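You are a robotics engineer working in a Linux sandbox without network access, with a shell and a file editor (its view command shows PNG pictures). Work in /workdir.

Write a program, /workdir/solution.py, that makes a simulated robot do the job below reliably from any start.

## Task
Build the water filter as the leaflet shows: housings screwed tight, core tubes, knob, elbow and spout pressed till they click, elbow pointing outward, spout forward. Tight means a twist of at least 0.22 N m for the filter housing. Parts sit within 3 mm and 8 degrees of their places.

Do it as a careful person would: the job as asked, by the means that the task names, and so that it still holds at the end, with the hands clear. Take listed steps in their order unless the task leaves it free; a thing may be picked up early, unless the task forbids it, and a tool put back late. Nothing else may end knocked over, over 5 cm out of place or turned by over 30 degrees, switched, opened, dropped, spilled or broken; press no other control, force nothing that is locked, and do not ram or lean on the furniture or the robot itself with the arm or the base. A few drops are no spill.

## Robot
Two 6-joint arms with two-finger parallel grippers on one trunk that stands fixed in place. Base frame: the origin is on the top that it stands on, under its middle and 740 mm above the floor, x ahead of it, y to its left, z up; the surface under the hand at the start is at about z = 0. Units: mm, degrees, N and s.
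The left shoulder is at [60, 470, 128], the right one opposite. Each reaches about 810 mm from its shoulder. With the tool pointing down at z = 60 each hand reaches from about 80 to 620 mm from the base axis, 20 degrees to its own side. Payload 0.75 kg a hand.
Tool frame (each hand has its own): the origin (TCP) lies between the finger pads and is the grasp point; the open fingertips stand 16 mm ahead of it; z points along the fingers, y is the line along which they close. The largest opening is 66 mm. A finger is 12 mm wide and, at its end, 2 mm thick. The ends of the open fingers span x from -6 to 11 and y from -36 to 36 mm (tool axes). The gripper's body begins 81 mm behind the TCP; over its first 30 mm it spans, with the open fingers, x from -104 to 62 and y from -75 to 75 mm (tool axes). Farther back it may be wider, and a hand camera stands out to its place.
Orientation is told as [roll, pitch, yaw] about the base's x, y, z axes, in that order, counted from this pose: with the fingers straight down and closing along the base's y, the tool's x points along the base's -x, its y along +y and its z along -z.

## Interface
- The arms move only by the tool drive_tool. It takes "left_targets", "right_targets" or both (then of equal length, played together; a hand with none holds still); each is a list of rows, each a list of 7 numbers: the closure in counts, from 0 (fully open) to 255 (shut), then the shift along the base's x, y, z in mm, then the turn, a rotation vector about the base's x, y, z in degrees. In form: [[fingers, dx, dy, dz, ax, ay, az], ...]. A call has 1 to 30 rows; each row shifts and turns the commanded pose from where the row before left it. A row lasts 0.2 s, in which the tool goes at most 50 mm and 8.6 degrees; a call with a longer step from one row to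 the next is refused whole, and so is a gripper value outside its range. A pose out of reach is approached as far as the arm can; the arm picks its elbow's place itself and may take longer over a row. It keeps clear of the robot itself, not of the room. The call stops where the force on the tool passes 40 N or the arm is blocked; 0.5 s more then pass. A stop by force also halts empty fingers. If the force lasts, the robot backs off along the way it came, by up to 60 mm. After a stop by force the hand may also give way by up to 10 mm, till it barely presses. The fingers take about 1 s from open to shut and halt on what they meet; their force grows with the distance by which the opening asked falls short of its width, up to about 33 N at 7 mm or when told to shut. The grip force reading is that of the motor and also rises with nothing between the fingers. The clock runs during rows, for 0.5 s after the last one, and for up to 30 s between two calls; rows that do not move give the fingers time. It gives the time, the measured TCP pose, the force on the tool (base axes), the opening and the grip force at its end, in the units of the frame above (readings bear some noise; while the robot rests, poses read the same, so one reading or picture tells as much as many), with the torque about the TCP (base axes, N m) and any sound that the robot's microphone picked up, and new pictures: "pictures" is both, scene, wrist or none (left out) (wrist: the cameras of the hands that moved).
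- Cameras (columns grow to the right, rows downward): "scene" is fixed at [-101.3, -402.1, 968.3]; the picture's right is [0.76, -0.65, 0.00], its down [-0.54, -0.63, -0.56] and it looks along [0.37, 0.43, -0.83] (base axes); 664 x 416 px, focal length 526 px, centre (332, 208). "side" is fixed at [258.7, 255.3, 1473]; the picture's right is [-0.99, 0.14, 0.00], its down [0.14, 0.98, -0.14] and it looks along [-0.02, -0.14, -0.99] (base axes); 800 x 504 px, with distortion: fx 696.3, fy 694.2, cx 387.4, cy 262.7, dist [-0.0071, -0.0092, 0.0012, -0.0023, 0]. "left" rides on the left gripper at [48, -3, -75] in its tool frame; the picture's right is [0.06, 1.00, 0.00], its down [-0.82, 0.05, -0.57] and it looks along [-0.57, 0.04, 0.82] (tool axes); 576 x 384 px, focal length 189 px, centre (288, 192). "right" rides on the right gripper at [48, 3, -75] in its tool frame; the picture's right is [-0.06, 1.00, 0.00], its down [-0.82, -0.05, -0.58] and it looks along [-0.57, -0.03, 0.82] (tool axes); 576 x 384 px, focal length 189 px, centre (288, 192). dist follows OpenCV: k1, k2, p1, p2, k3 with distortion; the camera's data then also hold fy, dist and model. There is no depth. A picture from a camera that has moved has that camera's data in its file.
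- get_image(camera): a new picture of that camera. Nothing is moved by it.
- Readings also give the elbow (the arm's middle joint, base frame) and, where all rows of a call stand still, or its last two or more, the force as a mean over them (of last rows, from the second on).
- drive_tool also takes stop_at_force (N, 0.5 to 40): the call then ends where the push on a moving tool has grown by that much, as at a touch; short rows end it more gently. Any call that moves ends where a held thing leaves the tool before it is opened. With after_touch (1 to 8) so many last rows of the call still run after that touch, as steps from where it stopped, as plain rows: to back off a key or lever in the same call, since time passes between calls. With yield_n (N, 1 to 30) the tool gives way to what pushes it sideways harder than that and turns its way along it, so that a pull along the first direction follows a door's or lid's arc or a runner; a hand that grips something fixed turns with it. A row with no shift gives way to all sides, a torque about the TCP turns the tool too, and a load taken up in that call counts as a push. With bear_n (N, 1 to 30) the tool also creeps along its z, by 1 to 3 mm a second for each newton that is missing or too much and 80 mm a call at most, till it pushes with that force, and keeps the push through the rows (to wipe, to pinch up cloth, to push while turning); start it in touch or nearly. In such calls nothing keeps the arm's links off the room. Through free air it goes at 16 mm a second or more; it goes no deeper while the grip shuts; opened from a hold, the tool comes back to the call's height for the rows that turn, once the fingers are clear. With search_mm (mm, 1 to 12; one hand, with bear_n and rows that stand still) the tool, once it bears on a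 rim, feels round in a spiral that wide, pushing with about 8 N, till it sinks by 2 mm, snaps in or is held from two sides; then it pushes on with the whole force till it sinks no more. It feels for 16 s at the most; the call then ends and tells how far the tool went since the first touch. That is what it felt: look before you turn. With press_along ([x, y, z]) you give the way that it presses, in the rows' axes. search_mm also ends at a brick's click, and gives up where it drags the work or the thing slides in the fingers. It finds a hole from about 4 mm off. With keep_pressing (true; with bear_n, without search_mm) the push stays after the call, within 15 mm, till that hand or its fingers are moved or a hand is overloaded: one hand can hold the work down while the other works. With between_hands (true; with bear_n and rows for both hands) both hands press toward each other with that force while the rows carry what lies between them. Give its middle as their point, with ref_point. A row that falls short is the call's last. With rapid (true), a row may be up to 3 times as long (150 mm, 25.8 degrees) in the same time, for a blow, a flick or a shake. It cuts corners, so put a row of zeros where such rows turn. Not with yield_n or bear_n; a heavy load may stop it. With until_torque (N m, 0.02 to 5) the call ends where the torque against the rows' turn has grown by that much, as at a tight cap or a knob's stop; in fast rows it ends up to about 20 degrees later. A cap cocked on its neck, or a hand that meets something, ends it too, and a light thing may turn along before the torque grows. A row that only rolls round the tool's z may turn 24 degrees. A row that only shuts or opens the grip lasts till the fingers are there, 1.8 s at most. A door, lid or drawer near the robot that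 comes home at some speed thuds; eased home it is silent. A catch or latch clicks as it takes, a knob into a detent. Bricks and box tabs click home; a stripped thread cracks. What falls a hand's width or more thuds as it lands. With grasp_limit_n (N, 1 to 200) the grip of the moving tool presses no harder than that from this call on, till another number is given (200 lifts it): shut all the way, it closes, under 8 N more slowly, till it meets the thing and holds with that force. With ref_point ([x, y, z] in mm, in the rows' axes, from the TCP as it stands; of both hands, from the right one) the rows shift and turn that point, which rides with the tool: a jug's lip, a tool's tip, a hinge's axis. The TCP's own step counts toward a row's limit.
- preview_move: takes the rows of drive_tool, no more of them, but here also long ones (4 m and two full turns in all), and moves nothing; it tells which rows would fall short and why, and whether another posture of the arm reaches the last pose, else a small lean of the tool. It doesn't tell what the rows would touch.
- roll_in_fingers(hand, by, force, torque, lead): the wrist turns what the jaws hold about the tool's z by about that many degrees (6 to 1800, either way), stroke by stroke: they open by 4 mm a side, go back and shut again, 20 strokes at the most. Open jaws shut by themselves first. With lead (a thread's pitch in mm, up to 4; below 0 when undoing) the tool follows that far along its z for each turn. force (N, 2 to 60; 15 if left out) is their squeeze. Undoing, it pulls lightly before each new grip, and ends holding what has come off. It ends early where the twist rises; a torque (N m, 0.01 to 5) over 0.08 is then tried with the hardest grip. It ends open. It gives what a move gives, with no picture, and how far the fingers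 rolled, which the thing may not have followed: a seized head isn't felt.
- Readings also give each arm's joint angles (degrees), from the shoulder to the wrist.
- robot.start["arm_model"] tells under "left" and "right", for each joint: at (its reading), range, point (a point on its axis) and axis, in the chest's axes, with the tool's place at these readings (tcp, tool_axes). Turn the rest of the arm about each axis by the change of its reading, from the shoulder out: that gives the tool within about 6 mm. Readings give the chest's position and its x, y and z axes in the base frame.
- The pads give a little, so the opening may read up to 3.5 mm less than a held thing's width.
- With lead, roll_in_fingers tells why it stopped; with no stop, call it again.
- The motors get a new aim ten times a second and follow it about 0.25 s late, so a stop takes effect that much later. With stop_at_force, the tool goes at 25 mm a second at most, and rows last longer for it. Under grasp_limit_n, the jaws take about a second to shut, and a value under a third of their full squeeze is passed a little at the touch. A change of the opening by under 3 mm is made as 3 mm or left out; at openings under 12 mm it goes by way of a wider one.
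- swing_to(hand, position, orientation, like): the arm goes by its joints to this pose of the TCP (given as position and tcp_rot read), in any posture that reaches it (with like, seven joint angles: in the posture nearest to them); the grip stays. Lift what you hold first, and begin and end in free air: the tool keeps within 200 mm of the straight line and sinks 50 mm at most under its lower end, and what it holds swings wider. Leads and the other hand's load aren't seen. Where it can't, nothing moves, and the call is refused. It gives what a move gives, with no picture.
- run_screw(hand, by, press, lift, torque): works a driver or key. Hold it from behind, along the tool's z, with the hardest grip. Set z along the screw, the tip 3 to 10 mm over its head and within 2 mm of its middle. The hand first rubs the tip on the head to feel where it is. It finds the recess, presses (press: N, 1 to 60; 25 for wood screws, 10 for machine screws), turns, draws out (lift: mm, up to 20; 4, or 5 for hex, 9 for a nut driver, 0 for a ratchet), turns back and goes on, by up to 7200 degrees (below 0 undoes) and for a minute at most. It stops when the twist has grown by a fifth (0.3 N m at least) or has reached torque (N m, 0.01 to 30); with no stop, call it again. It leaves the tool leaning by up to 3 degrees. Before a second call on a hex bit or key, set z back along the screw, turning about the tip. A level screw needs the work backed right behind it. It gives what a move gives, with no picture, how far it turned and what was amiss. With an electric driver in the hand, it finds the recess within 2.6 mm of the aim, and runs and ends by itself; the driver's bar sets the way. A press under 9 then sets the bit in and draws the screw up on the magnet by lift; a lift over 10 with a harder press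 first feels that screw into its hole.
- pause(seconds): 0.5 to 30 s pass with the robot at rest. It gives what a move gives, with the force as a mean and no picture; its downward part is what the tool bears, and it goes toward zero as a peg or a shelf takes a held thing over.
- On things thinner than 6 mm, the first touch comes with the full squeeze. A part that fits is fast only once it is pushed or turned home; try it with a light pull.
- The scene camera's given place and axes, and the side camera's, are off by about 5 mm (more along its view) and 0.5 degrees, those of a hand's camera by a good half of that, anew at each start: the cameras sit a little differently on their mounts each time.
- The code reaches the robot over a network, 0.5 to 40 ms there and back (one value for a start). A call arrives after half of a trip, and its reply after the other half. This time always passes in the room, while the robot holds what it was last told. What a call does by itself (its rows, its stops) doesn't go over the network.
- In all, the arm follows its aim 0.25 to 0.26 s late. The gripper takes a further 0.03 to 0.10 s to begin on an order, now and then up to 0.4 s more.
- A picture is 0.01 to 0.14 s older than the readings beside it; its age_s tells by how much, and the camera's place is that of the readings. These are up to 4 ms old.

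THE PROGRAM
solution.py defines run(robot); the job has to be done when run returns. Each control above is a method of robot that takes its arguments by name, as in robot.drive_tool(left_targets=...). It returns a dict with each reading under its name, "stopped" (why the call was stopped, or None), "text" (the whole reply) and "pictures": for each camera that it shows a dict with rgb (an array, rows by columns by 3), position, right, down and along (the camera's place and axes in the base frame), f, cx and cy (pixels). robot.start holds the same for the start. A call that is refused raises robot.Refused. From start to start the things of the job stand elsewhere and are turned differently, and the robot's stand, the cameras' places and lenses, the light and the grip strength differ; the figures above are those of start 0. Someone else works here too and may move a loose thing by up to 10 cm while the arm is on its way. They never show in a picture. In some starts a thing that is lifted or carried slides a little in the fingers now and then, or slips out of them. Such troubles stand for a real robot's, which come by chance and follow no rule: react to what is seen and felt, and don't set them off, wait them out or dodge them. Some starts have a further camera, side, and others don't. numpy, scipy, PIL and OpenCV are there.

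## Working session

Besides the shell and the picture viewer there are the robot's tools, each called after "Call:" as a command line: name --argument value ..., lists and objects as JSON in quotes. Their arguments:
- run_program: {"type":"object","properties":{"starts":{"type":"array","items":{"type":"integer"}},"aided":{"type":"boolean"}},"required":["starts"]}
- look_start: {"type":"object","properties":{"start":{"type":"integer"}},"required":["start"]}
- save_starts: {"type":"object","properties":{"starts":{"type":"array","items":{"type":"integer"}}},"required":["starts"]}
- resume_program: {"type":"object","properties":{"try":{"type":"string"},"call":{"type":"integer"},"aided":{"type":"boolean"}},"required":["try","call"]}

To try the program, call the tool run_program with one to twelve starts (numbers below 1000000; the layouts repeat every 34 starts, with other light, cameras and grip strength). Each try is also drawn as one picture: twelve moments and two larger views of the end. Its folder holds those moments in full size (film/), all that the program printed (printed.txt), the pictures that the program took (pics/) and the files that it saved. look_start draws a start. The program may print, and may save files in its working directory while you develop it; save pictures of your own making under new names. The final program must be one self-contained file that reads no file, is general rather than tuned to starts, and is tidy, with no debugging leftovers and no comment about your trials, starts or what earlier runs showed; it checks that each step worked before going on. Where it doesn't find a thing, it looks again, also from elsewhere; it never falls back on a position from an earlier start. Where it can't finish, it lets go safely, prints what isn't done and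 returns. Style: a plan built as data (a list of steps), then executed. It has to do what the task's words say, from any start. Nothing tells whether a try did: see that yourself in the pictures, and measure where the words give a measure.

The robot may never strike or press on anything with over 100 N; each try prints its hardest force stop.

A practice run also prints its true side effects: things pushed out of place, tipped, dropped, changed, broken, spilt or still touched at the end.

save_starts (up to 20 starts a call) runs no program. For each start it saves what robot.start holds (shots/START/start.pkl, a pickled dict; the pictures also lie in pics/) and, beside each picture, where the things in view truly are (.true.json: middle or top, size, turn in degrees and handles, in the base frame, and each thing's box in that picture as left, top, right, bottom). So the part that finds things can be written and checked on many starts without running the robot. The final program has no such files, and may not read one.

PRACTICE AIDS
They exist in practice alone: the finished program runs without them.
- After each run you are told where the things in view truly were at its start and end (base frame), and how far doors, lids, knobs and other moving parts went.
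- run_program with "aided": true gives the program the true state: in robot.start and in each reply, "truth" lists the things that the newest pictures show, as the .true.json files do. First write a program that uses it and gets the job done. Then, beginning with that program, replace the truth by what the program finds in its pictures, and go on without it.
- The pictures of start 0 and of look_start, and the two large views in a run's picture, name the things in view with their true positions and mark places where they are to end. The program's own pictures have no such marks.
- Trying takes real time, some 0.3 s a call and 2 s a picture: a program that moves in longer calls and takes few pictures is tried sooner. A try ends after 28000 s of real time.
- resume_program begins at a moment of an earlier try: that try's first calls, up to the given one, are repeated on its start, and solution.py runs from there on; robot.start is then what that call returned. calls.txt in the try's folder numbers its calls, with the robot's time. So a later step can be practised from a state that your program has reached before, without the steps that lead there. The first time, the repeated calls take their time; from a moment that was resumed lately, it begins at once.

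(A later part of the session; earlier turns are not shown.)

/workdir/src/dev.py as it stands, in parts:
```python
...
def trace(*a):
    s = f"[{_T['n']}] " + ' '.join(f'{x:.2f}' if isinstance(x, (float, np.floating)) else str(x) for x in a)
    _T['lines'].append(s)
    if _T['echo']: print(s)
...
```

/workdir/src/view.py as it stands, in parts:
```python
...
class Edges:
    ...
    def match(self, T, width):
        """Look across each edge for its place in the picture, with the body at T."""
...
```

View /workdir/v/a.png

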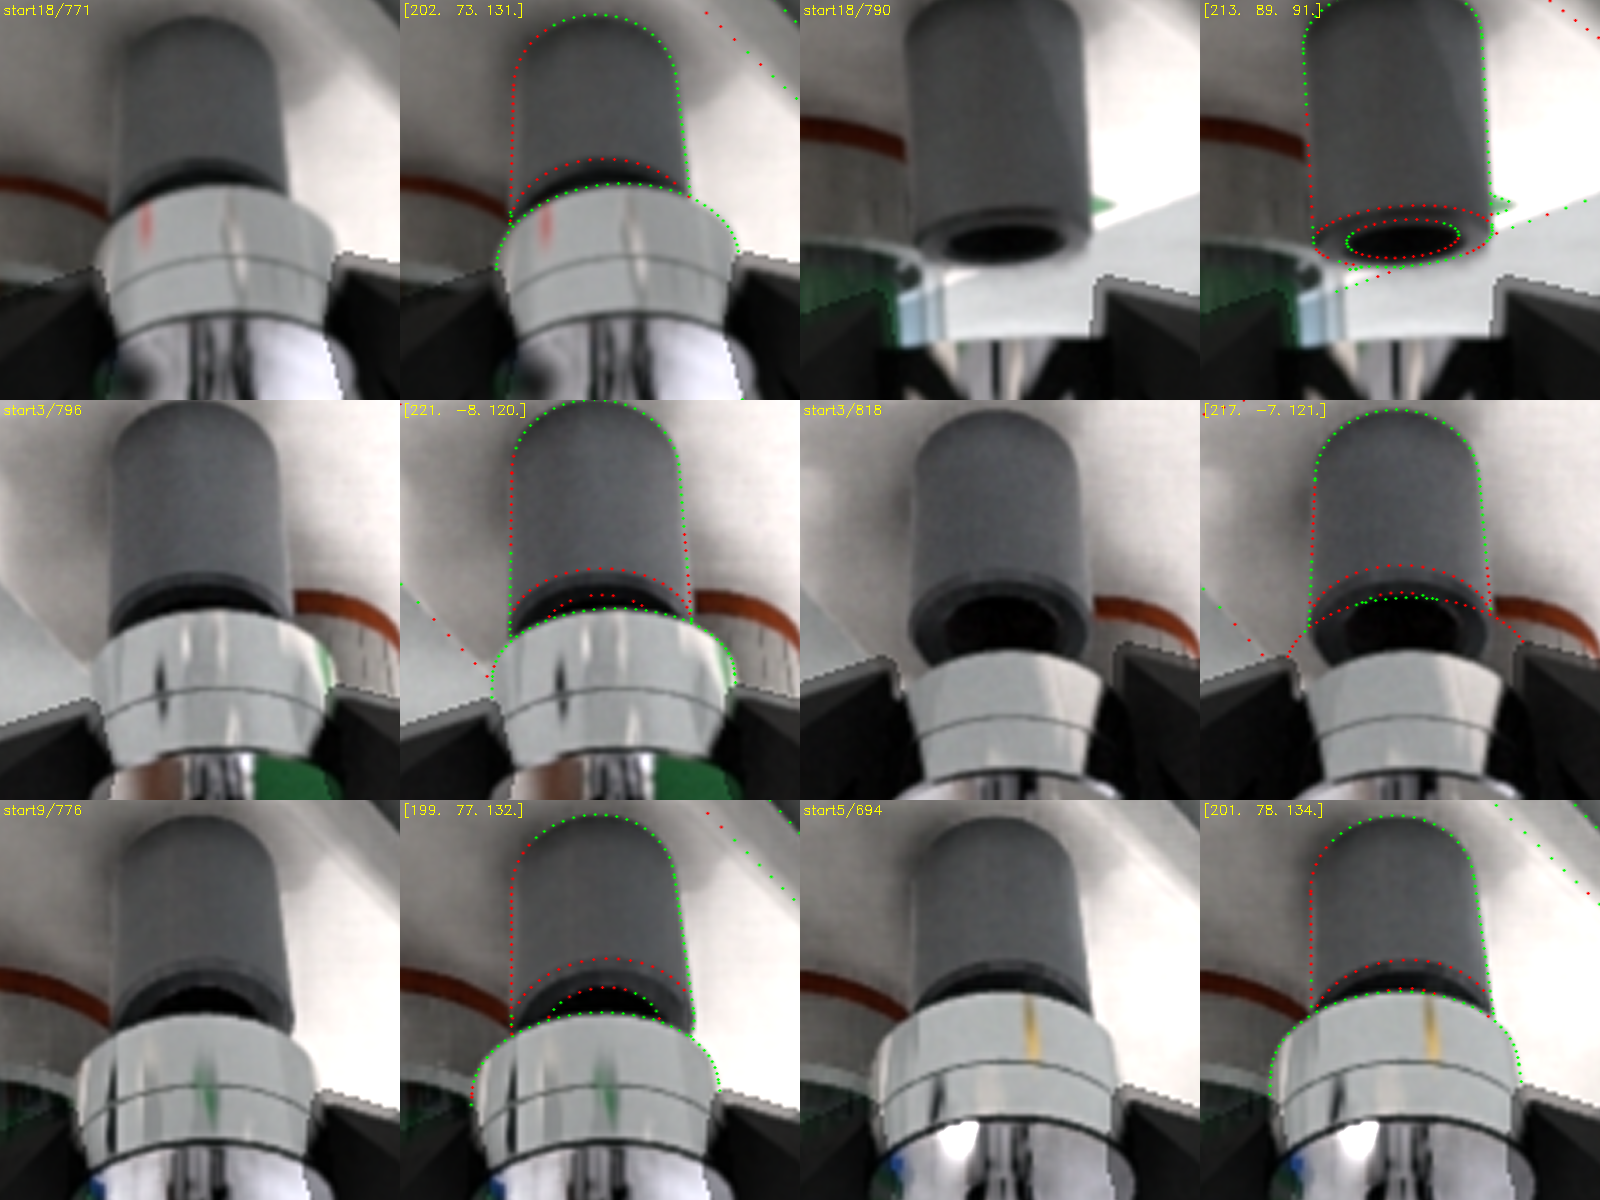

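```bash
cd /workdir && cat > t49.py <<'E'
import re,sys,glob,collections,numpy as np
H=collections.defaultdict(list);B=collections.defaultdict(list);F=collections.defaultdict(list)
for d in sorted(sum((glob.glob(f'runs/{r}*') for r in sys.argv[1:]),[])):
    step=''
    for l in open(d+'/trace.txt'):
        m=re.match(r'\[(\d+)\] held (.*?) [\d.]+ +(SLID)? *([\d.]+) \[.*?\] ([\d.]+)',l)
        if m: H[m[2].split()[-1]].append(float(m[5] if m[3] else m[4]))
        m=re.match(r'\[\d+\] STEP (.*)',l)
        if m: step=m[1].split()[-1]
        m=re.match(r'\[\d+\] base (\d+) (\d+) \[(.*)\]',l)
        if m and int(m[2])>29: B[step].append(int(m[1])/int(m[2]))
        m=re.match(r'\[\d+\] FITTED (.*?) ([\d.]+) \[(.*?)\]',l)
        if m and float(m[2])>.4: F[m[1].split()[-1]].append([float(x) for x in m[3].split()][:3])
for n,D in (('held',H),('base',B)):
    for k,v in D.items(): print(n,k,len(v),np.sort(v)[:8].round(2),np.median(v).round(2))
for k,v in F.items(): print('fitted',k,len(v),np.median(v,0).round(1),np.percentile(np.array(v)[:,2],[5,95]).round(1))
E
python t49.py 018 019; cat src/shapes.py | sed -n 1,167p
```

```text
held ring 92 [0.34 0.36 0.38 0.38 0.38 0.38 0.38 0.39] 0.5
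held tube 94 [0.11 0.13 0.14 0.15 0.21 0.25 0.27 0.27] 0.46
held cartridge 92 [0.5  0.5  0.5  0.51 0.54 0.54 0.54 0.55] 0.66
held disc 84 [0.39 0.39 0.4  0.4  0.41 0.43 0.43 0.43] 0.5
held housing 186 [0.26 0.26 0.26 0.27 0.28 0.28 0.29 0.29] 0.42
held strainer 40 [0.21 0.22 0.25 0.26 0.28 0.28 0.28 0.29] 0.36
held valve 37 [0.26 0.31 0.31 0.34 0.36 0.43 0.43 0.43] 0.51
held knob 54 [0.28 0.32 0.34 0.36 0.36 0.37 0.38 0.39] 0.58
held elbow 30 [0.27 0.28 0.28 0.29 0.31 0.33 0.33 0.34] 0.38
held spout 75 [0.34 0.37 0.37 0.38 0.38 0.38 0.39 0.41] 0.54
base ring 111 [0.68 0.68 0.68 0.7  0.71 0.72 0.72 0.73] 0.82
base tube 92 [0.74 0.78 0.8  0.82 0.85 0.86 0.87 0.87] 0.94
base cartridge 90 [0.81 0.82 0.82 0.83 0.85 0.87 0.87 0.88] 0.94
base disc 84 [0.8  0.83 0.84 0.84 0.86 0.86 0.86 0.87] 0.94
base housing 171 [0.69 0.73 0.73 0.74 0.75 0.75 0.76 0.77] 0.95
base strainer 28 [0.61 0.67 0.68 0.68 0.68 0.69 0.7  0.7 ] 0.73
base valve 31 [0.69 0.69 0.7  0.72 0.74 0.75 0.76 0.76] 0.78
base knob 49 [0.44 0.44 0.6  0.67 0.69 0.7  0.71 0.78] 0.82
base elbow 26 [0.7  0.7  0.72 0.72 0.73 0.73 0.73 0.75] 0.77
base spout 36 [0.47 0.48 0.49 0.49 0.5  0.5  0.52 0.58] 0.71
fitted ring 58 [ 0.2  0.2 -1.1] [-1.9  7.4]
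fitted tube 42 [0.  0.1 0.3] [-1.4  3.4]
fitted cartridge 45 [-0.   0.2  1.3] [0.3 3.1]
fitted disc 42 [ 0.1  0.2 -0.3] [-1.4  0.9]
fitted housing 86 [ 0.3 -0.1  2. ] [-2.3  8.8]
fitted knob 11 [-0.   0.2  0.3] [-1.3  1.9]
fitted elbow 13 [ 0.5 -0.5 -1.2] [-1.9 -0.8]
fitted spout 11 [ 0.4  0.4 -0.9] [-2.1  2.2]


# ---------------------------------------------------------------- solids and bodies

class Tube:
    """A cylinder along its frame's z, hollow if bore > 0. Colours are relative to the table's.
    Pictures are searched for its edges if it has edges, and for more than its outline if it has creases."""

    def __init__(self, radius, z0, z1, colour, bore=0.0, frame=np.eye(4), inside=None, side=None, edges=True, creases=True):
        self.radius, self.z0, self.z1, self.bore, self.frame = radius, z0, z1, bore, frame
        self.edges, self.creases = edges, creases
        self.colour = np.array(colour, float)
        self.side = self.colour if side is None else np.array(side, float)
        self.inside = 0.3 * self.colour if inside is None else np.array(inside, float)
        self.centre = apply(frame, (0, 0, (z0 + z1) / 2))
        self.reach = np.hypot(radius, (z1 - z0) / 2)
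        self.back = inv(frame)

    def cast(self, o, d):
        """Distance, colour and normal where each ray first meets the solid."""
        n = len(d)
        best, colour, normal = np.full(n, np.inf), np.zeros((n, 3)), np.zeros((n, 3))
        a = d[:, 0] ** 2 + d[:, 1] ** 2 + 1e-12
        b = o[0] * d[:, 0] + o[1] * d[:, 1]
        for r, way, tint in ((self.radius, -1, self.side), (self.bore, 1, self.inside)):
            if r > 0:
                root = b * b - a * (o[0] ** 2 + o[1] ** 2 - r * r)
                t = (-b + way * np.sqrt(np.maximum(root, 0))) / a
                z = o[2] + t * d[:, 2]
                hit = (root > 0) & (t > 0) & (z >= self.z0) & (z <= self.z1) & (t < best)
                best[hit], colour[hit] = t[hit], tint
                normal[hit, :2] = -way * (o[:2] + t[hit, None] * d[hit, :2]) / r
        if not self.z0 <= o[2] <= self.z1:
            z, up = (self.z1, 1) if o[2] > self.z1 else (self.z0, -1)
            t = (z - o[2]) / np.where(np.abs(d[:, 2]) < 1e-9, 1e-9, d[:, 2])
            r = np.hypot(o[0] + t * d[:, 0], o[1] + t * d[:, 1])
            hit = (t > 0) & (r <= self.radius) & (r >= self.bore) & (t < best)
            best[hit], colour[hit], normal[hit] = t[hit], self.colour, (0, 0, up)
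        return best, colour, normal

    def outline(self, eye, step):
        """Points on the solid's possible edges as seen from eye, with the edges' directions."""
        points, ways = [], []
        for r in (self.radius, self.bore):
            if r > 0:
                a = np.linspace(0, 2 * np.pi, int(np.clip(2 * np.pi * r / step, 10, 90)), endpoint=False)
                for z in (self.z0, self.z1):
                    points.append(np.c_[r * np.cos(a), r * np.sin(a), np.full(len(a), z)])
                    ways.append(np.c_[-np.sin(a), np.cos(a), 0 * a])
        far, count = np.hypot(eye[0], eye[1]), int(np.clip((self.z1 - self.z0) / step, 0, 50))
        if far > self.radius and count:
            z = self.z0 + (np.arange(count) + 0.5) / count * (self.z1 - self.z0)
            for way in (-1, 1):
                a = np.arctan2(eye[1], eye[0]) + way * np.arccos(self.radius / far)
                points.append(np.c_[np.full(count, self.radius * np.cos(a)), np.full(count, self.radius * np.sin(a)), z])
                ways.append(np.tile(EZ, (count, 1)))
        return np.vstack(points), np.vstack(ways)

    def gap(self, p):
        """Distance of points from the solid; below zero inside. Only a thin ring counts as hollow."""
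        r = np.hypot(p[:, 0], p[:, 1])
        across = np.maximum(r - self.radius, self.bore - r) if self.bore > 4 * (self.z1 - self.z0) else r - self.radius
        out = np.c_[across, np.maximum(self.z0 - p[:, 2], p[:, 2] - self.z1)]
        return np.linalg.norm(np.maximum(out, 0), axis=1) + np.minimum(out.max(1), 0)


class Box:
    """A block between two corners of its frame."""

    def __init__(self, low, high, colour, frame=np.eye(4), edges=True):
        self.low, self.high, self.colour = np.array(low, float), np.array(high, float), np.array(colour, float)
        self.frame, self.back, self.edges, self.creases = frame, inv(frame), edges, True
        self.centre = apply(frame, (self.low + self.high) / 2)
        self.reach = np.linalg.norm(self.high - self.low) / 2

    def cast(self, o, d):
        d = np.where(np.abs(d) < 1e-9, 1e-9, d)
        a, b = (self.low - o) / d, (self.high - o) / d
        near = np.minimum(a, b)
        t, face = near.max(1), near.argmax(1)
        t = np.where((t > 0) & (t <= np.maximum(a, b).min(1)), t, np.inf)
        return t, np.tile(self.colour, (len(d), 1)), -np.eye(3)[face] * np.sign(d)

    def outline(self, eye, step):
        points, ways = [], []
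        for axis in range(3):
            count = int(min((self.high[axis] - self.low[axis]) / step, 60))
            for first in (self.low, self.high):
                for second in (self.low, self.high):
                    p = np.tile(first, (count, 1))
                    p[:, axis - 1] = second[axis - 1]
                    p[:, axis] = np.linspace(self.low[axis], self.high[axis], 2 * count + 1)[1::2]
                    points.append(p)
                    ways.append(np.tile(np.eye(3)[axis], (count, 1)))
        return np.vstack(points), np.vstack(ways)

    def gap(self, p):
        out = np.maximum(self.low - p, p - self.high)
        return np.linalg.norm(np.maximum(out, 0), axis=1) + np.minimum(out.max(1), 0)


def rod(a, b, radius, colour):
    """A solid cylinder from a to b."""
    z = unit(np.subtract(b, a))
    x = unit(np.cross(EY if abs(z[1]) < 0.9 else EX, z))
    return Tube(radius, 0, np.linalg.norm(np.subtract(b, a)), colour, frame=pose(np.c_[x, np.cross(z, x), z], a))


class Body:
    """A rigid thing made of solids, with its pose T in the robot's base frame."""

    def __init__(self, name, solids, T=None):
        self.name, self.solids, self.T = name, solids, T
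        self.centre = np.mean([s.centre for s in solids], axis=0)
        self.reach = max(np.linalg.norm(s.centre - self.centre) + s.reach for s in solids)

    def moved(self, T):
        other = copy.copy(self)
        other.T = T
        return other

    def outline(self, eye, step):
        """Edge points and directions in the body's frame, and the solid that each belongs to."""
        eye = apply(inv(self.T), eye)
        points, ways, owner = [], [], []
        for index, solid in enumerate(self.solids):
            if solid.edges:
                near = apply(solid.back, eye)
                p, w = solid.outline(near, step * max(np.linalg.norm(eye - solid.centre), 40))
                points.append(apply(solid.frame, p))
                ways.append(w @ solid.frame[:3, :3].T)
                owner.append(np.full(len(p), index))
        return np.vstack(points), np.vstack(ways), np.concatenate(owner)

    def gap(self, points, within=1e4):
        """Distance of points from the body; it is exact only where it is less than within."""
        local, least = apply(inv(self.T), points), np.full(len(points), 1e4)
        for solid in self.solids:
            away = local - solid.centre
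            near = np.flatnonzero(np.einsum("ij,ij->i", away, away) < (solid.reach + within) ** 2)
            if len(near):
                least[near] = np.minimum(least[near], solid.gap(apply(solid.back, local[near])))
        return least


def cast(bodies, eye, rays):
    """Distance, shaded colour and index of the body that each ray meets first; -1 is the table."""
    depth = np.where(rays[:, 2] < -1e-3, eye[2] / np.maximum(-rays[:, 2], 1e-3), 1e5)
    colour, who = np.ones((len(rays), 3)), np.full(len(rays), -1)

    def grazing(centre, reach, among):
        to = centre - eye
        along = rays[among] @ to
        return among[(to @ to - along ** 2 < reach ** 2) & (along > -reach)]

    for index, body in enumerate(bodies):
        near = grazing(apply(body.T, body.centre), body.reach, np.arange(len(rays)))
        for solid in body.solids if len(near) else ():
            some = grazing(apply(body.T, solid.centre), solid.reach, near)
            if len(some):
                F = body.T @ solid.frame
                t, tint, normal = solid.cast((eye - F[:3, 3]) @ F[:3, :3], rays[some] @ F[:3, :3])
                hit = np.isfinite(t) & ((t < depth[some]) | (who[some] < 0))
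                some = some[hit]
                depth[some], who[some] = t[hit], index
                colour[some] = tint[hit] * (0.64 + 0.36 * np.clip(normal[hit] @ F[2, :3], -0.4, 1))[:, None]
    return depth, colour, who
```

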